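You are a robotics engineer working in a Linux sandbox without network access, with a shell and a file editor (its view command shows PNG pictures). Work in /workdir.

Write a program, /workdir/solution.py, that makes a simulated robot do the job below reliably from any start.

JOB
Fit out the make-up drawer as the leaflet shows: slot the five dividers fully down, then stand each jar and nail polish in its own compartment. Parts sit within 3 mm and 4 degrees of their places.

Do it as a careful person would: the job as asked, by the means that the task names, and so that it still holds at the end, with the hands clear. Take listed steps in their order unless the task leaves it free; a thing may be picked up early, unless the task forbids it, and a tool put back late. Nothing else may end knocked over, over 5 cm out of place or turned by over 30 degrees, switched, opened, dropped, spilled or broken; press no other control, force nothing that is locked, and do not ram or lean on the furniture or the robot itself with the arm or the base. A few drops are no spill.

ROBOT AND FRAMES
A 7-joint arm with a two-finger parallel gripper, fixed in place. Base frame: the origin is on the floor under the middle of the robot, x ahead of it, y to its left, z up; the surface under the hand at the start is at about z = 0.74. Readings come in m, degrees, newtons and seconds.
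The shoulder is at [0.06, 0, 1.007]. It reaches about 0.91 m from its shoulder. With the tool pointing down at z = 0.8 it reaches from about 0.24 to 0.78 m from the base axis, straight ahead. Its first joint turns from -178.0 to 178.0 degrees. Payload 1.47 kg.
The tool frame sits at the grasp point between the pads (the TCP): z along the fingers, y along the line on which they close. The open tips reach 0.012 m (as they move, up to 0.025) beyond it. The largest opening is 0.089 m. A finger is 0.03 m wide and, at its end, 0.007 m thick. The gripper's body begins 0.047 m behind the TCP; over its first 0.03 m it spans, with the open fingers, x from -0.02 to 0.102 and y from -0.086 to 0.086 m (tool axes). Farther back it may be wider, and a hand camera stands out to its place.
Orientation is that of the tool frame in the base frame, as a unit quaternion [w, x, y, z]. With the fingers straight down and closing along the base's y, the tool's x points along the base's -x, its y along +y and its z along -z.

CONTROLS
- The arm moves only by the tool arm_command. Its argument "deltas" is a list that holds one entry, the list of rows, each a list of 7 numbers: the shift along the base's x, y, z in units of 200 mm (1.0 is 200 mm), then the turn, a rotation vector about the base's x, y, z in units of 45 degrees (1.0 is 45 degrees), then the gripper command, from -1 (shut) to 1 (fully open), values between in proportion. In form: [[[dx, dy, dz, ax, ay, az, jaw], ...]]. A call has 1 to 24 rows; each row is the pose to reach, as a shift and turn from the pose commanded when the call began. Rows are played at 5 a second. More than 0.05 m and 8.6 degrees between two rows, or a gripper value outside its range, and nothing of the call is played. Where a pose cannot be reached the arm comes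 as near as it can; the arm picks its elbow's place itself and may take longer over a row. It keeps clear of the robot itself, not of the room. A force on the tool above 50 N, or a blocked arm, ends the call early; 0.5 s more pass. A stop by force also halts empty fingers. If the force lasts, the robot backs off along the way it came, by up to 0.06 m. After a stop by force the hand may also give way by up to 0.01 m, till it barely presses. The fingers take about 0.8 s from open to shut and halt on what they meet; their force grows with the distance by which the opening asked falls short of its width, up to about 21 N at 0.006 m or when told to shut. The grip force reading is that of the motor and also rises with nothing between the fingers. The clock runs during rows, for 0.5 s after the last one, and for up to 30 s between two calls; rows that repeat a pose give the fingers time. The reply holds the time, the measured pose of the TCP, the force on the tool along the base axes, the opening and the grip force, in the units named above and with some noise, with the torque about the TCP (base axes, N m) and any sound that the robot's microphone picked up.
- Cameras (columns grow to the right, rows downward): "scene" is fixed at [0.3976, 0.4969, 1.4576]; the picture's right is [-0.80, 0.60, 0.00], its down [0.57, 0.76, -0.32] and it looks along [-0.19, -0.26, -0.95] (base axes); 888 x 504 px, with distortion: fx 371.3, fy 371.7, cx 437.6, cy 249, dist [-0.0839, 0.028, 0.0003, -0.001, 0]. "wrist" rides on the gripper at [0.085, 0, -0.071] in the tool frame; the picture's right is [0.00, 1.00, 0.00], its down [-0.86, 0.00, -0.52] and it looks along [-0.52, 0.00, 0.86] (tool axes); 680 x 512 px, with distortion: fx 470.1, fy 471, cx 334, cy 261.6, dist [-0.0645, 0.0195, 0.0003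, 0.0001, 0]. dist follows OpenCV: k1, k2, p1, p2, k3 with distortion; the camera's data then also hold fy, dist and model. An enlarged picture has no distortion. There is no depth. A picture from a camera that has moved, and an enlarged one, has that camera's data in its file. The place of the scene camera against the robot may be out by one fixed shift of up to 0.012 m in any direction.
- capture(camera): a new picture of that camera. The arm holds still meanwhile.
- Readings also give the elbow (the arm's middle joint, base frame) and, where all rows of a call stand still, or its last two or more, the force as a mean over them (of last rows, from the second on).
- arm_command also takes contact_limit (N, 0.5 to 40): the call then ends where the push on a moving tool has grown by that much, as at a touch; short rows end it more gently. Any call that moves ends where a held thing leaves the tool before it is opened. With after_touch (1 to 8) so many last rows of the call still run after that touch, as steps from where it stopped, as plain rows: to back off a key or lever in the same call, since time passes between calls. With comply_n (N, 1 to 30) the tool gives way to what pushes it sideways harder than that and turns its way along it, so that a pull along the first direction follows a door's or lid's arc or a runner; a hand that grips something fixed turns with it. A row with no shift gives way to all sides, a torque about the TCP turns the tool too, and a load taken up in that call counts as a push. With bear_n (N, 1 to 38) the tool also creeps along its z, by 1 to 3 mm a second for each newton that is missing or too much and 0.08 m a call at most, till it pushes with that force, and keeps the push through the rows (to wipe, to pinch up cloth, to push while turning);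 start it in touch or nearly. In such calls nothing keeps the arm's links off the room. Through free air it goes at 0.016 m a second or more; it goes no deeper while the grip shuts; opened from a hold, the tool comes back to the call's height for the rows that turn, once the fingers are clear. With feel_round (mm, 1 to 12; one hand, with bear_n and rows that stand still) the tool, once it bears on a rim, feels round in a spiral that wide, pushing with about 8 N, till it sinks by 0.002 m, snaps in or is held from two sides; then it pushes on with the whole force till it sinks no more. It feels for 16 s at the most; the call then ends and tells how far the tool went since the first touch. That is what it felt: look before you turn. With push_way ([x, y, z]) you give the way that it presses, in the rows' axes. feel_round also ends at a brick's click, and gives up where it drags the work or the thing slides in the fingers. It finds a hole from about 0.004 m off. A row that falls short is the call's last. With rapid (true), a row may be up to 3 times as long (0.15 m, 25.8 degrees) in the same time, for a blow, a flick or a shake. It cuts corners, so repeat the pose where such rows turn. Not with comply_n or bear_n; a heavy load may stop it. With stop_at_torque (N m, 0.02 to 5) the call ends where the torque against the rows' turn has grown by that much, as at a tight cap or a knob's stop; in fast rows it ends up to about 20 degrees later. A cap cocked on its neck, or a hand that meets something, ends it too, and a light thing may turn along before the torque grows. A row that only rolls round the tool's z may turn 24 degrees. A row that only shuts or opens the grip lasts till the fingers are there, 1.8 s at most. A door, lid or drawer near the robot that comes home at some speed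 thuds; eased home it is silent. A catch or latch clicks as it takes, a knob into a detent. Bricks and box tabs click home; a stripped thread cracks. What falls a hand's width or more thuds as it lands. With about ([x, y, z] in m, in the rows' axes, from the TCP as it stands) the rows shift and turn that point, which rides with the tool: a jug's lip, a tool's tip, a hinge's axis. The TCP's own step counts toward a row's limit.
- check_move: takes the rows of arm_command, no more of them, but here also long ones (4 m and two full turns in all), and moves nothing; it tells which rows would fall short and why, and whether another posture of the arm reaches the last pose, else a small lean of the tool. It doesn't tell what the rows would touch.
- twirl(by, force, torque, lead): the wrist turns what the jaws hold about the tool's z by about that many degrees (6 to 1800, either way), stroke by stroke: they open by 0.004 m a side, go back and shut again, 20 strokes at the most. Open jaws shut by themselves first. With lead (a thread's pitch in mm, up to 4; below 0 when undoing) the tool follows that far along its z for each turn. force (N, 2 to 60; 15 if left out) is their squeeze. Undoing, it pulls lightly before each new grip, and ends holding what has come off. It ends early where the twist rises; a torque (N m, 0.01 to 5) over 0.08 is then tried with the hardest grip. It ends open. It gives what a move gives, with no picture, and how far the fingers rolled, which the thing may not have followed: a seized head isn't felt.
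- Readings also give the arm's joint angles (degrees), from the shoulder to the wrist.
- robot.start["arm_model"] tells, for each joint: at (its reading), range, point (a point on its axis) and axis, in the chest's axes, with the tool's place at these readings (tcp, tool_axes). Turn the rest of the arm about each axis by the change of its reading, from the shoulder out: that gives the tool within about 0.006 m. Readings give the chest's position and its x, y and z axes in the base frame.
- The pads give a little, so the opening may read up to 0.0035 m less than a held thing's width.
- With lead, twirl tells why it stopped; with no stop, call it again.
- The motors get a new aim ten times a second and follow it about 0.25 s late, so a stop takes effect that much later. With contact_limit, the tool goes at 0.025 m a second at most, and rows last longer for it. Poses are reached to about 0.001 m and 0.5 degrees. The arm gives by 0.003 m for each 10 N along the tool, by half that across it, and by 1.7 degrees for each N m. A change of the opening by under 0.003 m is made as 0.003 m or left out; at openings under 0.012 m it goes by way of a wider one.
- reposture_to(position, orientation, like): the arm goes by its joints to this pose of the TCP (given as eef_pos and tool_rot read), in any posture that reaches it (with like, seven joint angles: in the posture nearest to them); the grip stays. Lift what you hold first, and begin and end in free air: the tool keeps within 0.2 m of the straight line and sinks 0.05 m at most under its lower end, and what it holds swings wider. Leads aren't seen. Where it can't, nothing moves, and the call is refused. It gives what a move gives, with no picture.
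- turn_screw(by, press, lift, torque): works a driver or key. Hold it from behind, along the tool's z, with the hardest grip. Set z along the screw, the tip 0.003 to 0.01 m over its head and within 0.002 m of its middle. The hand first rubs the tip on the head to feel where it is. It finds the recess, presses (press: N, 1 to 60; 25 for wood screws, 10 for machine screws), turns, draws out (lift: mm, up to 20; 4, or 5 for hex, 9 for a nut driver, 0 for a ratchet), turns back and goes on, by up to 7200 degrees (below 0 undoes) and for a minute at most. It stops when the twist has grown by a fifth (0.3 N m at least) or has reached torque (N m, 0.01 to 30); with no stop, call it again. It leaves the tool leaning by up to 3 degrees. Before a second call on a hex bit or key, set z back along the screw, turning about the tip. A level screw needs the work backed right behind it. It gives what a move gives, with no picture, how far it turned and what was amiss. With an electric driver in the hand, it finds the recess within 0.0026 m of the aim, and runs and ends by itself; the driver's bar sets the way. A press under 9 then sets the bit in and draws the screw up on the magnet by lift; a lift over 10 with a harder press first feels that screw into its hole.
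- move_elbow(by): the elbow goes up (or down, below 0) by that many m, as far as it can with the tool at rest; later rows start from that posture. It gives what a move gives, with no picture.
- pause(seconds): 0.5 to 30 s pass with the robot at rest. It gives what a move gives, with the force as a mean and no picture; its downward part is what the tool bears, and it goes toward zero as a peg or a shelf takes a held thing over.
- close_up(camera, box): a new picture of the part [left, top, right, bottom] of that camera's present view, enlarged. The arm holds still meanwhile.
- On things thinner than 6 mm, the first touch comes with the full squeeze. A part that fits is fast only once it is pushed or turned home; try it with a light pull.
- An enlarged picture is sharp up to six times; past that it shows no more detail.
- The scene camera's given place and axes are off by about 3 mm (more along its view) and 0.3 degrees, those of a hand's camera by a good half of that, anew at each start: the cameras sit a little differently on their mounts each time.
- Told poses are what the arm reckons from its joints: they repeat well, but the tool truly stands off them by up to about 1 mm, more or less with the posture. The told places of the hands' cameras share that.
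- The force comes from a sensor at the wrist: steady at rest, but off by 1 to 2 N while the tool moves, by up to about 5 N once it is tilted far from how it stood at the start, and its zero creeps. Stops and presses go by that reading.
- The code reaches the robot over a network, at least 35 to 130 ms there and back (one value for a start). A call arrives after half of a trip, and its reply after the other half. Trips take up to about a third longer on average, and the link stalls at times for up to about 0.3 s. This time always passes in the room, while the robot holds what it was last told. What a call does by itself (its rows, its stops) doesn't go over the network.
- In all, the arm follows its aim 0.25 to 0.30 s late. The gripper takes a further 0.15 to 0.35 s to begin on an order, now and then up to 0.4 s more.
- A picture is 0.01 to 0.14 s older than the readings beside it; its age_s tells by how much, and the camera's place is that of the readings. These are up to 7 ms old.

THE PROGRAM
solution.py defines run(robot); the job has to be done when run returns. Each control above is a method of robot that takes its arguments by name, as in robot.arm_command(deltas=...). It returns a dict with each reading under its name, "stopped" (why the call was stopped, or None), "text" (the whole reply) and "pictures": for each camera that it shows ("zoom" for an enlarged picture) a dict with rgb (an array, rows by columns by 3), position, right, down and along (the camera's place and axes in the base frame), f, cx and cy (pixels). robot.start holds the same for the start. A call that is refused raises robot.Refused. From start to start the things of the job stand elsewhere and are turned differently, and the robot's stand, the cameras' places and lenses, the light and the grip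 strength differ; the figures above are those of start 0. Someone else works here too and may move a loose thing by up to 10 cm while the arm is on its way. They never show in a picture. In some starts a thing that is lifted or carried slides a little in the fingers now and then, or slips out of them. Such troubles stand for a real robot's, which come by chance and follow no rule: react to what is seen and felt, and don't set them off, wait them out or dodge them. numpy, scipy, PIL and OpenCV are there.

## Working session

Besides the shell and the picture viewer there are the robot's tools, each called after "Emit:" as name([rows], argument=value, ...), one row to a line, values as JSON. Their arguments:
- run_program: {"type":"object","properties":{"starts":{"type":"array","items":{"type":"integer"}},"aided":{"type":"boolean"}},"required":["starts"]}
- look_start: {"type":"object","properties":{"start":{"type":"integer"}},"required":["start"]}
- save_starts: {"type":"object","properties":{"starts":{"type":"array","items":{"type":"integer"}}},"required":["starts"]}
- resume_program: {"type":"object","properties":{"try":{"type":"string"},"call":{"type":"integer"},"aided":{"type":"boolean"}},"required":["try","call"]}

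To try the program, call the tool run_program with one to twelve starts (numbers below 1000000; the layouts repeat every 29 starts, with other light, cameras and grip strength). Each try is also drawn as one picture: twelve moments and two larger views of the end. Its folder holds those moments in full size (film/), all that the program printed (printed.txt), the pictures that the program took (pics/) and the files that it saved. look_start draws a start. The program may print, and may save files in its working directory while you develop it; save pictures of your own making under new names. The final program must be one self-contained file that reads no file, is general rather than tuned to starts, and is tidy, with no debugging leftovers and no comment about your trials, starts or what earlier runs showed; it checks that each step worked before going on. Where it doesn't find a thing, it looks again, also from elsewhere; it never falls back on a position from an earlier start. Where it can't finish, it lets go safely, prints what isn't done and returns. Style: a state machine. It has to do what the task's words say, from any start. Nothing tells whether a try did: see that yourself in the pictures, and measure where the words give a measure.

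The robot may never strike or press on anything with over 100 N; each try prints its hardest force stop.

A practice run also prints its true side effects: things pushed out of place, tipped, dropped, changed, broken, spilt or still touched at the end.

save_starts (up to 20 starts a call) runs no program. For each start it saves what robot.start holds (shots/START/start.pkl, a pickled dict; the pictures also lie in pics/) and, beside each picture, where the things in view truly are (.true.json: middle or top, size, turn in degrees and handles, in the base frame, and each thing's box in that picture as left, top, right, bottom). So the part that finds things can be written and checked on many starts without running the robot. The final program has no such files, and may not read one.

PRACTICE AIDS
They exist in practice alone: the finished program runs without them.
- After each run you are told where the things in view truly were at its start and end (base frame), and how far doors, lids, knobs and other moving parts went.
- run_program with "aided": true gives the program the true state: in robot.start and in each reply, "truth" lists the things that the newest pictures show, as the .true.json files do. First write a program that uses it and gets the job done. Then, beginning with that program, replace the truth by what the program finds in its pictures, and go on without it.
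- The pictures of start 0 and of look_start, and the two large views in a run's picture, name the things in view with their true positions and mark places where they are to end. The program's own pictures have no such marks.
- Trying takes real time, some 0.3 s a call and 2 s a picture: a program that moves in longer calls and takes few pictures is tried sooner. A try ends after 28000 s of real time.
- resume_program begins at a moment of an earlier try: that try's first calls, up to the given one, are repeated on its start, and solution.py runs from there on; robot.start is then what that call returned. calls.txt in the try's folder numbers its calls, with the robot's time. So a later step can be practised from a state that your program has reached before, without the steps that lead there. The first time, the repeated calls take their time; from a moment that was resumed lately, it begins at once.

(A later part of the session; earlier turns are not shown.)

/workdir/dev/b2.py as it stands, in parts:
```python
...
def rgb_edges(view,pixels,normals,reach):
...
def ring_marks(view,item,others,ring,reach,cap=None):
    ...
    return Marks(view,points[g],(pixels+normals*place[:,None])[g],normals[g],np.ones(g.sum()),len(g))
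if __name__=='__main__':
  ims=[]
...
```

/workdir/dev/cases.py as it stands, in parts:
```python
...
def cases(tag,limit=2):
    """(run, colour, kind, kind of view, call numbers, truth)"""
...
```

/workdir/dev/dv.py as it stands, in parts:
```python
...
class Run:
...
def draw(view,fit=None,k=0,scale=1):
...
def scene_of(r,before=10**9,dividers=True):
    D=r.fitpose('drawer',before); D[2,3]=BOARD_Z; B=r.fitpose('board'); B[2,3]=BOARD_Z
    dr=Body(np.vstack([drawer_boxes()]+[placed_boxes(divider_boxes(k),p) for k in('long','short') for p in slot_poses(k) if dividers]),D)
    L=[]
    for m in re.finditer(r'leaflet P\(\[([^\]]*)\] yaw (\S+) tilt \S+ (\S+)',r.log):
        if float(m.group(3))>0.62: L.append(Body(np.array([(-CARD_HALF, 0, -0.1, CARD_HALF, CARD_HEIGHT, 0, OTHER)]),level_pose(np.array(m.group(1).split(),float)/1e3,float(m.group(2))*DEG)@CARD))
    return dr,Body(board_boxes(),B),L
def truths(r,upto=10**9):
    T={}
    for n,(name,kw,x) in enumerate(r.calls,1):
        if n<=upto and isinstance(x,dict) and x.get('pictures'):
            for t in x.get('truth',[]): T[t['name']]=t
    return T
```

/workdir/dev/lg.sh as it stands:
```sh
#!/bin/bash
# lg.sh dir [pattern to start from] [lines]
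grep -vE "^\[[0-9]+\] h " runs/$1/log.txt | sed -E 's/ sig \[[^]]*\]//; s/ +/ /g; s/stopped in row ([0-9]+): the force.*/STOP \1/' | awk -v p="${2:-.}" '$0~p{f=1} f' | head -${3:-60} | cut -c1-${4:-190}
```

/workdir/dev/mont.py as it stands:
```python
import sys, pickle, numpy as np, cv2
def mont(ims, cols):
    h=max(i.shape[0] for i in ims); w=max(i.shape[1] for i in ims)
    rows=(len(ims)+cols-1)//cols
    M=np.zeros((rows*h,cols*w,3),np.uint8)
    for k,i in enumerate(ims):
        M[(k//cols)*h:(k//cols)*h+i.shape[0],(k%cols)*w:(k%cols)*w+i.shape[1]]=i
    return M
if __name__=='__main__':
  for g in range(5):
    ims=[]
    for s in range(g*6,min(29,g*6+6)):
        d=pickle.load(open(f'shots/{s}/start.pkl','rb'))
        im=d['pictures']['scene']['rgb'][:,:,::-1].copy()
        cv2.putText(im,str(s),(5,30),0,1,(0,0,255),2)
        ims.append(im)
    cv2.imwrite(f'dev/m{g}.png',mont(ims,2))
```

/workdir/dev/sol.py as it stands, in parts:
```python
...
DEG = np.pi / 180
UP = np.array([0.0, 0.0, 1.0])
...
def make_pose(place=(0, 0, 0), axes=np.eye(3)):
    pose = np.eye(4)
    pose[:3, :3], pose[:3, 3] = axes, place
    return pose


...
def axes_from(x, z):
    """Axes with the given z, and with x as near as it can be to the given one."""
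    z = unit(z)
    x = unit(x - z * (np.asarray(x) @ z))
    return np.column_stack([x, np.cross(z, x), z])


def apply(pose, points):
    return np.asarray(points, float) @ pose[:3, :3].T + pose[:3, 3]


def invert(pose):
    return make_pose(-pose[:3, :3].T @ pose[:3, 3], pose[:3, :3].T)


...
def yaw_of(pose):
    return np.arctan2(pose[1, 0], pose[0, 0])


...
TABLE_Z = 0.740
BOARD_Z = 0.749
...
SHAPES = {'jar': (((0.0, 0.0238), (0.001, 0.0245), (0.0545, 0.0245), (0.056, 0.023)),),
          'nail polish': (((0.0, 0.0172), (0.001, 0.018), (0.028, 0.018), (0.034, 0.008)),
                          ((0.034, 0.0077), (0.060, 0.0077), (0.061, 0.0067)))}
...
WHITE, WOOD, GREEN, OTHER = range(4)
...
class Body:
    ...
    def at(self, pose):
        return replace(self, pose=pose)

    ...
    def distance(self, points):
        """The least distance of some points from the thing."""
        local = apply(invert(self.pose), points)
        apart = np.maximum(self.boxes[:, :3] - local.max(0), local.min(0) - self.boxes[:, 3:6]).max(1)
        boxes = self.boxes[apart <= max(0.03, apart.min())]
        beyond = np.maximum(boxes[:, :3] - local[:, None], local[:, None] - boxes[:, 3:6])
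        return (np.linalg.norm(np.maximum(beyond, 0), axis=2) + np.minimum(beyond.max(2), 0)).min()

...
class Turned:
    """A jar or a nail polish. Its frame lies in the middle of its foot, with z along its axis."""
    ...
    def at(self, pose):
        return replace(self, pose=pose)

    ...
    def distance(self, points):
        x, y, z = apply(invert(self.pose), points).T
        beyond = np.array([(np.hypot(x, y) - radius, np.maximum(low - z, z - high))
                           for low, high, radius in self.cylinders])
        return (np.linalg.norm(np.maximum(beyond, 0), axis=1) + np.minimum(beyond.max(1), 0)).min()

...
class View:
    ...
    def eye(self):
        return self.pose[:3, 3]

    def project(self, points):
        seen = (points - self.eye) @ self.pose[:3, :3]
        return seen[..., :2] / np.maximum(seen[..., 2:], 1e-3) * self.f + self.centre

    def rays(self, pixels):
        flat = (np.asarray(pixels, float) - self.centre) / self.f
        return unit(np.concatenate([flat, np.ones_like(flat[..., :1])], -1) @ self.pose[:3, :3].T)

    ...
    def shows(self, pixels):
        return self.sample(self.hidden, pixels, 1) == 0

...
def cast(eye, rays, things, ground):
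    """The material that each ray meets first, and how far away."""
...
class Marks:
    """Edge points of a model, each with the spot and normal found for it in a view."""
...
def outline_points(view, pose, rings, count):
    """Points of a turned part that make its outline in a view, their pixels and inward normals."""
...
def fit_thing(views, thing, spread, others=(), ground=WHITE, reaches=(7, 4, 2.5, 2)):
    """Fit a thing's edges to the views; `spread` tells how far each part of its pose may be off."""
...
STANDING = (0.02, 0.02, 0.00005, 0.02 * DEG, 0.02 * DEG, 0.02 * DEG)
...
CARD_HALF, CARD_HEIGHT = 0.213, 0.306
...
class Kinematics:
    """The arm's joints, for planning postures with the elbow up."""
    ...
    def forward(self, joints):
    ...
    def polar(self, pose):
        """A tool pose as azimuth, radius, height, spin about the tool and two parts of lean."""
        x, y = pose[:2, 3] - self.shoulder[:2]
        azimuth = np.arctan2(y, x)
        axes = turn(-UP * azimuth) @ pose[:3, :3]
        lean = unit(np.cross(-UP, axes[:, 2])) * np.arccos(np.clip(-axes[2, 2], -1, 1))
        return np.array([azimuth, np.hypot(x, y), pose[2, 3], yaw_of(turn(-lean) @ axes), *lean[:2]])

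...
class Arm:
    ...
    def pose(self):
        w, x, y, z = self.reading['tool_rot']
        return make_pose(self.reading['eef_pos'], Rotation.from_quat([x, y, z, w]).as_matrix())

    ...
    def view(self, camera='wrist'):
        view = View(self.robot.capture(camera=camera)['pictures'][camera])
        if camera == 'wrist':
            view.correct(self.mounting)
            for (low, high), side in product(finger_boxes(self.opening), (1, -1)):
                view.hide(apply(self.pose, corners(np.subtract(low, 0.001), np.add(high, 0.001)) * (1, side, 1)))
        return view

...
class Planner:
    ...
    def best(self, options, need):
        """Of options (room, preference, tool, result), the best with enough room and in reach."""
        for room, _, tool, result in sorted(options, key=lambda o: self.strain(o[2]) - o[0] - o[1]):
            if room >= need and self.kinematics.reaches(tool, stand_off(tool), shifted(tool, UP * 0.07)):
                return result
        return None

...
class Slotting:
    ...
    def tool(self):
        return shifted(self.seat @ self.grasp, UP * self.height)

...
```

View /workdir/dev/m0.png

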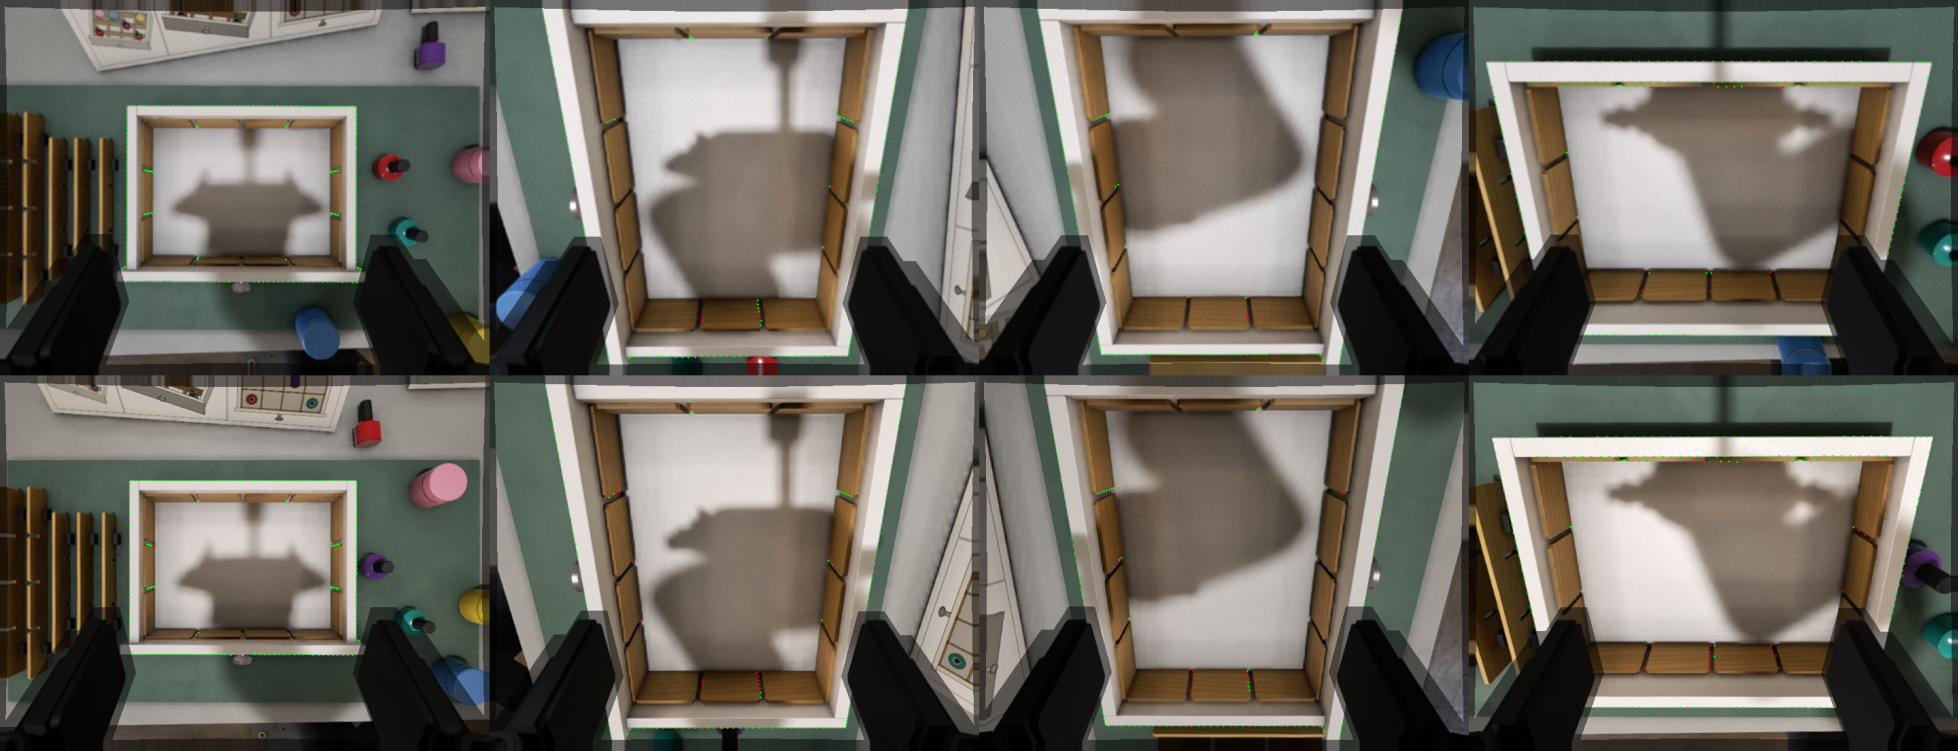

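```bash
cd /workdir; cat > dev/b4.py <<'EOF'
from cases import *
from b2 import *
import sol
from collections import defaultdict
def sharp_marks(view,item,others,ground,reach):
    parts=SHAPES[item.kind]; out=[]
    if item.kind=='jar':
        points,pixels,normals=outline_points(view,item.pose,parts[0],72)
        keep=view.shows(pixels+normals*3)&view.shows(pixels-normals*3)&(points[:,2]>0.004)
        for o in(-2,2): keep&=cast(view.eye,view.rays(pixels+normals*o),others,WHITE)[1]>np.linalg.norm(apply(item.pose,points)-view.eye,axis=1)-0.008
        points,pixels,normals=points[keep],pixels[keep],normals[keep]
        place,rise=rgb_edges(view,pixels,normals,reach); g=rise>1
        return Marks(view,points[g],(pixels+normals*place[:,None])[g],normals[g],np.ones(g.sum()),len(g))
    return ring_marks(view,item,others,(0.025,0.018),reach,parts[1])
if __name__=='__main__':
  R=defaultdict(list); old=sol.turned_marks
  for r,c,k,w,calls,t in cases('015',1):
    if t['tilt']<2 and w in('locate','hover'):
        dr,bo,L=scene_of(r,calls[0])
        for n in calls:
            v=r.view(n); foot=np.array(t['centre']); foot[2]=BOARD_Z if foot[2]>.774 else TABLE_Z
            it=Turned(c,k,make_pose(foot)); sol.turned_marks=old
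            f=fit_thing([v],it,STANDING,[dr]); sol.turned_marks=sharp_marks
            g=fit_thing([v],it.at(f.pose),STANDING,[dr],reaches=(5,3,2.5))
            A=r.tool(n)[:3,:3]; A=axes_from(A[:,0],-UP)
            R[r.d[-3:]].append((k[0],w,yaw_of(r.tool(n)),(f.pose[:3,3]-foot)*1e3,(g.pose[:3,3]-foot)*1e3,A,g.support))
  for d,rows in R.items():
    s=d
    for j in(3,4):
        # error = common offset + per (kind, view) bias in tool axes
        keys=[('j','locate'),('j','hover'),('n','locate'),('n','hover')]
        M=[];b=[]
        for x in rows:
            m=np.zeros((2,10)); m[:,:2]=np.eye(2); i=keys.index(x[:2]); m[:,2+2*i:4+2*i]=x[5][:2,:2]; M.append(m); b.append(x[j][:2])
        M=np.vstack(M+[np.eye(10)*.1]); b=np.concatenate(b+[np.zeros(10)]); p=np.linalg.lstsq(M,b,rcond=None)[0]
        s+='\n    common %s jar loc %s hov %s | pol loc %s hov %s rms %.2f'%(*[p[i:i+2].round(1) for i in range(0,10,2)],np.std(M@p-b))
    print(s,len(rows),np.round([x[6] for x in rows],1).min())
EOF
python3 dev/b4.py;  python3 dev/a8.py 015
```

```text
116
    common [-1.2  0.2] jar loc [0.3 0.4] hov [-0.3  0.8] | pol loc [0.3 0.7] hov [-0.8  1.1] rms 0.32
    common [-1.  -0.1] jar loc [-0.1  0.2] hov [-0.9  0.3] | pol loc [-0.3  0.5] hov [-0.6  0.7] rms 0.20 12 0.8
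119
    common [ 0.7 -0.3] jar loc [-1.2 -0.3] hov [-1.6  0.2] | pol loc [-0.8 -0.7] hov [-0.2 -0.5] rms 1.02
    common [ 0.8 -0.6] jar loc [-1.1 -0.4] hov [-1.5 -0.2] | pol loc [-0.1 -0.5] hov [ 0.2 -0.5] rms 0.89 15 0.5
128
    common [ 0.7 -0.3] jar loc [-0.2  0.4] hov [-0.2  0.8] | pol loc [-1.   0.3] hov [-0.2 -0.7] rms 0.62
    common [ 0.9 -0.5] jar loc [-0.2  0.3] hov [-0.3  0.5] | pol loc [-0.9  0.1] hov [ 0.  -0.8] rms 0.50 20 0.8
134
    common [0.4 0.8] jar loc [0.2 0. ] hov [0.4 0.7] | pol loc [-0.4 -0.1] hov [-0.7  0.1] rms 0.33
    common [0.5 0.6] jar loc [-0.1  0.1] hov [-0.2  0.4] | pol loc [-0.7  0.1] hov [-0.6  0.1] rms 0.29 12 0.8
139
    common [-1.8 -0. ] jar loc [-0.1  0.4] hov [-0.2  0.7] | pol loc [0.8 0.4] hov [0.2 0.4] rms 0.48
    common [-1.3 -0.1] jar loc [-0.5  0.4] hov [-0.8  0.4] | pol loc [-0.6  0.3] hov [-0.8  0.5] rms 0.21 15 0.8
144
    common [-0.  -0.4] jar loc [-0.2  0.4] hov [-0.6  0.9] | pol loc [-0.6  0. ] hov [-0.8  0.6] rms 0.37
    common [ 0.2 -0.6] jar loc [-0.8  0.2] hov [-0.7  0.5] | pol loc [-1.  0.] hov [-0.8  0.2] rms 0.21 18 0.9
150
    common [ 0.8 -0.9] jar loc [ 0.1 -0.4] hov [ 0.1 -0.3] | pol loc [ 0.1 -0.2] hov [-0.3 -0.4] rms 0.47
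    common [ 0.8 -0.8] jar loc [ 0.  -0.2] hov [ 0.  -0.3] | pol loc [-0.6 -0.1] hov [-0.4 -0.3] rms 0.25 18 0.8
116 mount [ 0.59  0.78 -0.28  0.1   0.03 -0.02] last drawer [-0.8 -0.9]
   pink pick(x,y tool) [-1.4  0.1] drawer [-0.9 -0.5] arm [-0.5  0.3] true-set (tool) [ 1.  -0.5] (drawer) [-0.4  1. ]
   yell pick(x,y tool) [-1.1  0.4] drawer [-0.6 -0.9] arm [-0.8  0.2] true-set (tool) [1.4 0.3] (drawer) [0.7 1.2]
   blue pick(x,y tool) [-0.1  0.3] drawer [-0.7 -0.8] arm [ 0.6 -0.5] true-set (tool) [0. 0.] (drawer) [0. 0.]
   teal pick(x,y tool) [-1.5 -0.1] drawer [-1.  -0.6] arm [-0.6  0.6] true-set (tool) [ 1.  -1.2] (drawer) [1.2 1. ]
119 mount [ 0.28  0.47  1.99 -0.06  0.05 -0.07] last drawer [ 0.6 -0.1]
   pink pick(x,y tool) [-0.3  0.1] drawer [ 0.2 -0.3] arm [-0.6  1. ] true-set (tool) [0.5 0.1] (drawer) [-0.4  0.3]
   yell pick(x,y tool) [-0.  -0.2] drawer [0.9 0. ] arm [0.3 0.4] true-set (tool) [ 0.2 -0.3] (drawer) [ 0.4 -0.1]
   blue pick(x,y tool) [ 0.4 -0.2] drawer [ 0.3 -0.4] arm [-0.2  0.5] true-set (tool) [-0.7 -0.2] (drawer) [ 0.5 -0.5]
   teal pick(x,y tool) [0.4 0. ] drawer [0.8 0.2] arm [-0.2  1.1] true-set (tool) [-0.9  0.4] (drawer) [-0.4 -0.9]
125 mount [ 0.76  2.13 -0.88  0.16  0.06 -0.05] last drawer [-2.2 -1.5]

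128 mount [-2.34 -1.02 -6.17 -0.07  0.15 -0.01] last drawer [0.6 0.3]
   pink pick(x,y tool) [ 0.2 -1. ] drawer [0.9 0.3] arm [0.3 0.3] true-set (tool) [-1.5  0.9] (drawer) [ 0.4 -1.7]
   yell pick(x,y tool) [ 0.7 -1.6] drawer [1.  0.2] arm [-0.5  0.5] true-set (tool) [-1.3 -1.1] (drawer) [-0.1 -1.7]
   blue pick(x,y tool) [ 0.8 -0.5] drawer [1.1 0.4] arm [0.1 1.1] true-set (tool) [-2.5  0.1] (drawer) [ 1.2 -2.2]
   teal pick(x,y tool) [ 0.2 -0.9] drawer [1.3 0.2] arm [0.2 0.5] true-set (tool) [-0.3  0.4] (drawer) [-0.4 -0.3]
   purp pick(x,y tool) [ 0.5 -0.9] drawer [1.8 0.3] arm [0.3 1.4] true-set (tool) [-0.7  0.9] (drawer) [ 0.6 -0.9]
   red  pick(x,y tool) [ 0.  -0.6] drawer [0.9 0.7] arm [0.  0.1] true-set (tool) [-0.6  0.3] (drawer) [-0.3 -0.6]
134 mount [-0.08 -0.33 -0.12  0.07  0.   -0.02] last drawer [0.1 1.2]
   pink pick(x,y tool) [1.1 0.4] drawer [-0.1  1.4] arm [-0.3  0.4] true-set (tool) [-1.1  0.1] (drawer) [ 0.7 -0.9]
   yell pick(x,y tool) [ 0.9 -0.2] drawer [-0.1  1.1] arm [-0.2  0.4] true-set (tool) [-1.6  0.1] (drawer) [-1.2 -1.1]
   blue pick(x,y tool) [ 0.9 -0. ] drawer [0.  1.4] arm [-0.1  0.9] true-set (tool) [-0.5 -0.2] (drawer) [ 0.4 -0.3]
   teal pick(x,y tool) [0.  0.4] drawer [0.1 1.5] arm [-0.2  0.3] true-set (tool) [-0.8 -1.3] (drawer) [ 1.3 -0.8]
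139 mount [-0.53  1.02 -3.71 -0.05  0.05 -0.04] last drawer [-0.5 -1.2]
   pink pick(x,y tool) [-1.6  0.3] drawer [-0.5  0.2] arm [-0.7 -0. ] true-set (tool) [1.1 0.4] (drawer) [-1.1  0.5]
   yell pick(x,y tool) [-1.1  0.6] drawer [-0.3 -0.1] arm [-0.4  0.3] true-set (tool) [-0.1  0.8] (drawer) [-0.6  0.5]
   blue pick(x,y tool) [-1.3  1.1] drawer [-0.3 -0.1] arm [-0.2 -0. ] true-set (tool) [0.4 0.9] (drawer) [-1.  -0.2]
   teal pick(x,y tool) [-1.4  1.3] drawer [-0.3  0.4] arm [-0.2  0.9] true-set (tool) [ 0.1 -0.9] (drawer) [0.9 0.1]
   purp pick(x,y tool) [1.3 1.4] drawer [ 0.  -0.1] arm [-0.5  0.6] true-set (tool) [-1.7 -0.5] (drawer) [1.7 0.5]
144 mount [-0.17 -0.11 -1.81  0.17 -0.12  0.09] last drawer [ 0.3 -0.5]
   pink pick(x,y tool) [-1.3 -0.9] drawer [ 0.5 -0.4] arm [-0.   0.8] true-set (tool) [ 0.1 -0.1] (drawer) [-0.   0.1]
   yell pick(x,y tool) [-0.1 -1. ] drawer [ 0.7 -0.7] arm [-0.5  0.2] true-set (tool) [-0.2 -0.1] (drawer) [-0.1 -0.2]
   blue pick(x,y tool) [-0.4 -0.9] drawer [ 1.  -0.8] arm [-0.3  0.1] true-set (tool) [0.7 0.4] (drawer) [-0.7  0.4]
   teal pick(x,y tool) [-0.4 -0.1] drawer [ 0.7 -0.7] arm [0.4 0.6] true-set (tool) [0.9 1.4] (drawer) [-1.4  0.9]
   purp pick(x,y tool) [-0.8 -1.3] drawer [ 1.2 -0. ] arm [0.3 0.9] true-set (tool) [1.7 1.4] (drawer) [-1.7 -1.4]
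   red  pick(x,y tool) [-1.2 -0.6] drawer [ 0.6 -1.9] arm [-0.1  0.9] true-set (tool) [0.6 1.1] (drawer) [-1.1  0.6]
150 mount [-1.32  1.28  2.12  0.04  0.27 -0.1 ] last drawer [0.3 0. ]
   pink pick(x,y tool) [ 0.6 -0.7] drawer [0.5 0.2] arm [0.1 0.4] true-set (tool) [-1.4  1.1] (drawer) [ 0.2 -1.8]
   yell pick(x,y tool) [ 0.6 -1.2] drawer [0.9 0.3] arm [1.  0.3] true-set (tool) [-1.7  0.3] (drawer) [-1.4 -1. ]
   blue pick(x,y tool) [ 0.8 -0.6] drawer [0.8 0.4] arm [-0.6  0.7] true-set (tool) [0. 0.] (drawer) [0. 0.]
   teal pick(x,y tool) [ 0.9 -0.9] drawer [0.2 0.2] arm [-0.3  0.3] true-set (tool) [-1.5  1.4] (drawer) [-1.4 -1.5]
   purp pick(x,y tool) [-0.2 -1.1] drawer [ 1.2 -0.1] arm [0.3 0.1] true-set (tool) [0.6 1.1] (drawer) [-0.6 -1.1]
```

```bash
cd /workdir; cat > dev/b5.py <<'EOF'
from dv import *
rows=[]
for d in sorted(glob.glob('runs/01[2-5]_*')):
    try: r=Run(d)
    except Exception as e: continue
    K=Kinematics(r.start); best=(9,)
    for n,(name,kw,x) in enumerate(r.calls,1):
        if isinstance(x,dict) and 'joint angles' in x:
            j=np.radians(x['joint angles']); tool,ax,pv=K.forward(j); w=pv[5]-K.shoulder
            bad="robot's body" in x['text']
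            item=(np.hypot(*w[:2]),n,name,np.round(w,3),x['joint angles'],np.round(K.polar(r.tool(n)),2))
            if bad and (d,round(item[0],2)) not in rows: rows.append((d,round(item[0],2))); print('BAD',d[5:],*item[1:],'%.3f'%item[0])
            if not bad and item[0]<best[0] and n>5: best=item
    if '015' in d: print('ok ',d[5:],*best[1:],'%.3f'%best[0])
print(K.pivots, K.limits/DEG)
EOF
python3 dev/b5.py; dev/lg.sh 015_start139 'TROUBLE' 3; grep -B6 -m1 "STOP" runs/015_start139/log.txt | cut -c1-200
```

```text
ok  015_start116 392 arm_command [0.163 0.103 0.154] [31.9, -38.6, 0.3, 159.3, 0.4, 58.9, 2.0] [ 0.56  0.27  0.91 -0.04  0.   -0.01] 0.192
ok  015_start119 534 arm_command [0.126 0.19  0.101] [55.1, -23.4, 1.3, 158.7, -20.2, 15.2, 29.7] [ 0.99  0.41  0.93 -0.21 -0.11 -0.53] 0.228
BAD 015_start125 383 arm_command [0.089 0.226 0.022] [-10.5, -27.1, 78.0, 159.8, 80.0, -8.9, -176.1] [ 0.7   0.4   0.9   2.22 -0.3  -0.72] 0.243
BAD 015_start125 432 arm_command [0.088 0.188 0.016] [-4.1, -29.1, 69.3, 166.7, 50.6, -8.7, -153.9] [ 0.7   0.4   0.9   2.3  -0.3  -0.72] 0.207
BAD 015_start125 480 arm_command [0.093 0.194 0.016] [-6.1, -27.2, 70.5, 165.2, 54.4, -9.5, -153.2] [ 0.69  0.4   0.9   2.21 -0.29 -0.72] 0.215
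BAD 015_start125 528 arm_command [0.094 0.18  0.017] [-4.0, -29.2, 67.0, 167.5, 41.6, -8.5, -145.2] [ 0.7   0.4   0.9   2.27 -0.3  -0.71] 0.203
ok  015_start125 481 arm_command [0.094 0.194 0.018] [-5.9, -27.4, 70.2, 165.1, 54.4, -9.2, -153.3] [ 0.69  0.4   0.9   2.21 -0.29 -0.72] 0.216
ok  015_start128 422 arm_command [ 0.152  0.025 -0.019] [2.2, -9.8, 7.5, 176.9, -0.7, -23.8, 2.5] [ 0.16  0.36  0.84 -0.02 -0.01 -0.64] 0.154
ok  015_start134 437 arm_command [0.163 0.218 0.1  ] [53.7, -13.6, -0.4, 150.6, -19.5, 12.9, 25.9] [ 0.94  0.46  0.93 -0.15 -0.08 -0.53] 0.272
BAD 015_start139 23 arm_command [-0.185  0.566  0.168] [107.3, 44.9, 1.6, 58.3, -31.4, 66.1, 74.6] [ 1.75  0.73  0.97 -0.99 -0.44 -0.29] 0.595
ok  015_start139 418 arm_command [0.166 0.162 0.151] [42.8, -28.4, 1.2, 153.2, 0.8, 55.0, -1.6] [ 0.77  0.31  0.91  0.02  0.   -0.  ] 0.232
ok  015_start144 342 arm_command [0.191 0.093 0.153] [24.5, -33.3, 1.2, 156.1, 0.5, 57.0, -4.8] [ 0.45  0.29  0.91  0.08 -0.   -0.  ] 0.213
ok  015_start150 410 reposture_to [0.209 0.008 0.151] [2.8, -33.9, -0.4, 156.9, 14.3, 47.9, -11.5] [ 0.14  0.33  0.93 -0.05  0.17 -0.19] 0.210
[[ 6.0100e-02  1.0000e-04  1.0071e+00]
 [ 6.0100e-02  1.0000e-04  1.0071e+00]
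 [ 7.7200e-02 -7.3400e-02  1.2902e+00]
 [ 6.5300e-02 -2.4100e-02  1.3037e+00]
 [-1.6400e-02  3.1650e-01  1.3291e+00]
 [-1.6400e-02  3.1650e-01  1.3291e+00]
 [-3.4100e-02  3.9040e-01  1.2321e+00]] [[-171.  171.]
 [-112.  114.]
 [-171.  171.]
 [  36.  177.]
 [-171.  171.]
 [ -91.  174.]
 [-171.  171.]]
[23] TROUBLE find_divider stopped in row 4: the arm was blocked (arm near the robot's body); the commanded pose is now the measured one
[23] == recover long divider
[23] == find_divider long divider
[15] plan shares [960.   710.   940.    21.77  22.35  24.06] [ 2000.   11000.    5000.     515.66   401.07     0.  ]
[15] plan {'pink': (-0.0975, 0.0635), 'yellow': (0.0975, 0.0635), 'blue': (-0.0325, 0.0635), 'teal': (0.0975, -0.0635), 'purple': (0.0325, 0.0), 'red': (-0.0975, -0.0635)}
[17] leaflet P([700.4 401.6 740. ] yaw -44.88 tilt 0.0) 0.7627
[17] == find_rack 
[21] board Fit([176.3 531.2 748.5] yaw -46.14 tilt 0.08 sup 0.92 n 483 sig [0.06 0.1  0.13 0.08 0.03 0.01])
[21] == find_divider long divider
[23] STOP arm_command stopped in row 4: the arm was blocked (arm near the robot's body); the commanded pose is now the measured one
```

```bash
cd /workdir; cat > dev/b6.py <<'EOF'
from dv import *
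r=Run('runs/015_start139')
for n in (21,22,23,24,25,26,27):
    name,kw,x=r.calls[n-1]
    print(n,name,{k:np.round(v,2).tolist() if k!='camera' else v for k,v in kw.items()}); 
    if n in(22,23,25,26): print('    ',x['text'][:700].replace('\n',' | '))
r=Run('runs/015_start125')
for n in range(376,385):
    name,kw,x=r.calls[n-1]
    print(n,name,x['joint angles'],x['eef_pos'],len(kw.get('deltas',[[]])[0]))
EOF
python3 dev/b6.py; dev/lg.sh 015_start125 'survey_items' 22
```

```text
21 capture {'camera': 'wrist'}
22 reposture_to {'position': [-0.07, 0.65, 0.97], 'orientation': [-0.1, 0.89, 0.36, 0.25], 'like': [108.94, 28.64, 0.0, 83.86, -33.38, 58.09, 80.75]}
     clock: 38.3 | eef_pos: [-0.0666, 0.6537, 0.9742] | tool_rot: [-0.101, 0.894, 0.36, 0.247] | force: [0.1, -0.3, -0.3] | torque: [0.05, 0.0, 0.02] | gripper_width: 0.0888 | finger_force: 0.0 | joint angles: [108.0, 28.7, 1.3, 83.8, -34.1, 58.2, 81.1] | elbow: [0.001, 0.1769, 1.2392] | chest position: [0.0, 0.0001, 1.0071] | chest axes: [[1.0, 0.0, 0.0], [0.0, 1.0, 0.0], [0.0, 0.0, 1.0]]
23 arm_command {'deltas': [[[-0.01, 0.15, 0.0, 0.0, 0.0, 0.0, 1.0], [-0.03, 0.29, 0.0, 0.0, 0.0, 0.0, 1.0], [-0.04, 0.44, 0.0, 0.0, 0.0, 0.0, 1.0], [-0.04, 0.44, 0.0, 0.0, 0.0, 0.0, 1.0]]]}
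     clock: 39.6 | eef_pos: [-0.0721, 0.7173, 0.9724] | tool_rot: [-0.097, 0.895, 0.36, 0.244] | force: [0.0, -0.6, -2.2] | torque: [0.15, -0.07, 0.05] | gripper_width: 0.0888 | finger_force: 0.2 | joint angles: [107.3, 44.9, 1.6, 58.3, -31.4, 66.1, 74.6] | elbow: [-0.0139, 0.233, 1.178] | joints allow a turn about the tool's z of: [10.0, -260.0] | chest position: [0.0, 0.0003, 1.0071] | chest axes: [[1.0, 0.0, 0.0], [0.0, 1.0, -0.0002], [0.0, 0.0002, 1.0]] | stops so far: 1 | stopped in row 4: the arm was blocked (arm near the robot's body); the commanded pose is now the measured one
24 arm_command {'deltas': [[[0.02, -0.16, 0.0, 0.0, 0.0, 0.0, 1.0], [0.03, -0.32, 0.0, 0.0, 0.0, 0.0, 1.0], [0.03, -0.32, 0.0, 0.0, 0.0, 0.0, 1.0]]]}
25 reposture_to {'position': [-0.07, 0.65, 0.97], 'orientation': [-0.1, 0.89, 0.36, 0.25], 'like': [108.94, 28.64, 0.0, 83.86, -33.38, 58.09, 80.75]}
     clock: 41.7 | eef_pos: [-0.0655, 0.6537, 0.9744] | tool_rot: [-0.1, 0.895, 0.36, 0.245] | force: [-0.1, -0.6, 0.1] | torque: [0.06, -0.02, 0.03] | gripper_width: 0.0888 | finger_force: 0.1 | joint angles: [107.5, 28.7, 1.9, 83.6, -34.0, 58.5, 81.0] | elbow: [0.002, 0.178, 1.2391] | chest position: [0.0, 0.0001, 1.0071] | chest axes: [[1.0, 0.0, 0.0], [0.0, 1.0, 0.0], [0.0, 0.0, 1.0]] | stops so far: 1
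26 arm_command {'deltas': [[[-0.01, 0.15, 0.0, 0.0, 0.0, 0.0, 1.0], [-0.03, 0.29, 0.0, 0.0, 0.0, 0.0, 1.0], [-0.04, 0.44, 0.0, 0.0, 0.0, 0.0, 1.0], [-0.04, 0.44, 0.0, 0.0, 0.0, 0.0, 1.0]]]}
     clock: 43.2 | eef_pos: [-0.0753, 0.7412, 0.9742] | tool_rot: [-0.099, 0.894, 0.36, 0.248] | force: [-0.2, -0.1, 0.0] | torque: [0.01, -0.02, 0.0] | gripper_width: 0.0888 | finger_force: 0.2 | joint angles: [107.6, 54.3, 1.6, 42.2, -30.8, 71.7, 71.3] | elbow: [-0.0219, 0.2558, 1.1349] | joints allow a turn about the tool's z of: [10.0, -250.0] | chest position: [0.0, 0.0001, 1.0071] | chest axes: [[1.0, 0.0, 0.0], [0.0, 1.0, 0.0], [0.0, 0.0, 1.0]] | stops so far: 1
27 capture {'camera': 'wrist'}
376 arm_command [43.5, 23.8, -7.4, 147.2, 2.8, -35.6, 3.4] [0.4924, 0.296, 0.8073] 5
377 arm_command [42.1, 23.8, -6.9, 147.1, 0.9, -35.4, 4.3] [0.4933, 0.2964, 0.8072] 3
378 arm_command [40.9, 30.9, -6.2, 140.9, 0.1, -36.4, 5.0] [0.5138, 0.3088, 0.7825] 10
379 arm_command [41.2, 30.9, -6.2, 141.0, 0.5, -36.4, 4.9] [0.5132, 0.3092, 0.7827] 1
380 arm_command [41.3, 27.0, -6.4, 142.0, 0.6, -33.5, 4.5] [0.5134, 0.3093, 0.8019] 4
381 arm_command [46.1, 8.4, -10.0, 144.1, 5.8, -17.1, -1.2] [0.5133, 0.3096, 0.9001] 8
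382 arm_command [92.7, -3.2, -26.8, 154.2, 81.5, -32.1, -173.5] [0.3873, 0.2666, 0.8998] 20
383 arm_command [-10.5, -27.1, 78.0, 159.8, 80.0, -8.9, -176.1] [0.3697, 0.259, 0.8996] 11
384 arm_command [-10.4, -27.1, 77.9, 159.9, 80.0, -8.9, -176.1] [0.3698, 0.2587, 0.8998] 6
[326] == survey_items pink jar
[332] drawer Fit([296.2 512.4 749.6] yaw -44.90 tilt 0.02 sup 0.72 n 186)
[332] locate pink jar Fit([653.7 336.6 757.7] yaw 137.40 tilt 88.51 sup 1.00 n 60)
[332] locate yellow jar Fit([472.9 197.7 749.9] yaw -0.00 tilt 1.43 sup 0.87 n 76)
[332] locate blue jar Fit([381.6 133.5 748.4] yaw -1.70 tilt 19.57 sup 0.85 n 86)
[332] locate teal nail polish Fit([461.3 361.1 751.2] yaw 0.05 tilt 3.60 sup 0.79 n 123)
[332] locate purple nail polish Fit([559.5 412.1 748.2] yaw 0.01 tilt 2.54 sup 0.73 n 110)
[332] locate red nail polish Fit([417.9 318.5 747. ] yaw 0.03 tilt 3.38 sup 0.71 n 112)
[332] == find_item pink jar
[342] locate pink jar Fit([653.4 335.8 763.6] yaw 138.05 tilt 88.06 sup 0.77 n 92)
[342] == plan_move pink jar
[342] move False P([653.4 335.8 763.6] yaw 140.56 tilt 88.1) P([552.4 332.4 773.5] yaw 0.00 tilt 90.0) 0.071 [14.7264 0. 28. ] 90
[342] == pick_item pink jar
[349] hover Fit([651.8 335.8 763. ] yaw 140.56 tilt 85.96 sup 0.78 n 47)
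[349] refined P([653.3 335.5 763.3] yaw 140.62 tilt 89.1)
[353] gripped R([674.7 318.3 777.6] F[0.2, -0.4, -0.4] T[0.09, 0.01, 0.0] w48.1 ff26.9 )
[359] == set_item pink jar
[363] set P([553.1 332.8 772.4] yaw -74.52 tilt 90.1) [ 0.6569 0.3759 -1.0964] R([529.1 318.3 787.1] F[-0.2, 0.1, 0.1] T[-0.02, -0.02, -0.01] w48.1 ff26.8 STOP 8
[365] == find_item pink jar
[371] locate pink jar Fit([553.5 333.7 771.7] yaw 37.99 tilt 88.92 sup 0.72 n 86)
[371] == plan_move pink jar
[371] move False P([553.5 333.7 771.7] yaw 31.00 tilt 88.9) P([351.5 247.6 749. ] yaw -165.00 tilt 0.0) 0.071 [10.4132 0. 46.3328] 45
```

View /workdir/runs/015_start125/film.png

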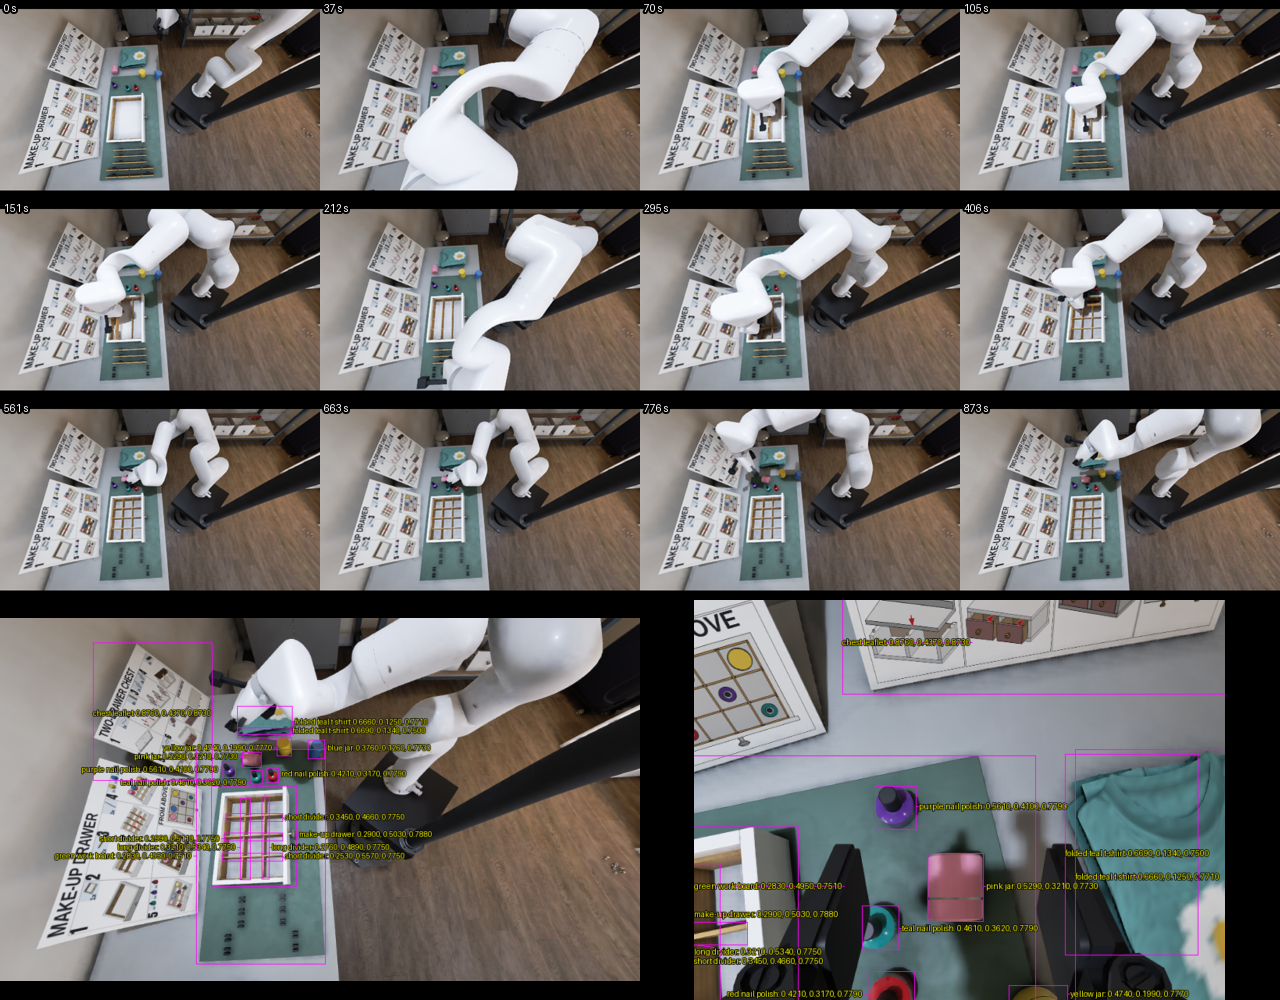

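```bash
cd /workdir; cat > dev/b7.py <<'EOF'
from cases import *
ims=[]
for d,name in (('134','purple nail polish'),('150','red nail polish')):
    r=Run('runs/015_start'+d); dr,bo,L=scene_of(r); T=truths(r); t=T[name]; print(t)
    print('in drawer frame',apply(invert(dr.pose),t['centre']).round(3),'yaw rel',t['yaw']-yaw_of(dr.pose)/DEG,'r',np.hypot(*t['centre'][:2]))
    for l in L: print(' leaflet',apply(invert(dr.pose),l.pose[:3,3]).round(3),(yaw_of(l.pose)-yaw_of(dr.pose))/DEG,'dist',l.distance(np.array([t['centre']])))
    ns=sorted(r.files)
    for n in ns[-2:]:
        v=r.view(n); im=draw(v)
        for l in L:
            c=apply(l.pose,[(-CARD_HALF,0,0),(CARD_HALF,0,0),(CARD_HALF,.1,0),(-CARD_HALF,.1,0)])
            cv2.polylines(im,[v.project(c).clip(-5e3,5e3).astype(np.int32)],True,(0,255,255),1)
        ims.append(im)
cv2.imwrite('dev/m0.png',mont(ims,2))
EOF
python3 dev/b7.py; dev/lg.sh 015_start150 'left the tool' 14
```

```text
{'name': 'purple nail polish', 'centre': [0.629, 0.462, 0.757], 'size': [0.036, 0.036, 0.061], 'yaw': 128.0, 'tilt': 90, 'foot_top_z': [0.735, 0.779]}
in drawer frame [0.208 0.199 0.008] yaw rel 172.64 r 0.7804389790367983
 leaflet [-0.008  0.224 -0.009] -1.1599999999999977 dist 0.026456299820029016
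 leaflet [ 0.452  0.26  -0.009] -0.3599999999999967 dist 0.07069399091202763
{'name': 'red nail polish', 'centre': [0.416, 0.543, 0.767], 'size': [0.036, 0.036, 0.061], 'yaw': 46.0, 'tilt': 90, 'foot_top_z': [0.748, 0.786]}
in drawer frame [0.008 0.139 0.018] yaw rel 89.84 r 0.6840358177756484
 leaflet [ 0.024  0.212 -0.009] -1.3799999999999968 dist 0.07773009563675821
 leaflet [ 0.461  0.234 -0.009] -0.779999999999996 dist 0.2609525601445998
[542] STOP arm_command stopped in row 4: the held thing left the tool; the commanded pose is now the measured one
[542] TROUBLE pick_item stopped in row 4: the held thing left the tool; the commanded pose is now the measured one
[542] == recover red nail polish
[543] == find_item red nail polish
[554] locate red nail polish Fit([439.4 541.8 764.5] yaw 44.08 tilt 72.85 sup 0.44 n 53)
[554] == plan_move red nail polish
[554] TROUBLE plan_move there is no way to take it
[554] == recover red nail polish
[555] == find_item red nail polish
[566] locate red nail polish Fit([438. 519.6 768.2] yaw 135.95 tilt 98.39 sup 0.38 n 54)
[566] TROUBLE find_item the red nail polish is not where it was
[566] == recover red nail polish
[567] == find_item red nail polish
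[567] == search_item red nail polish
```

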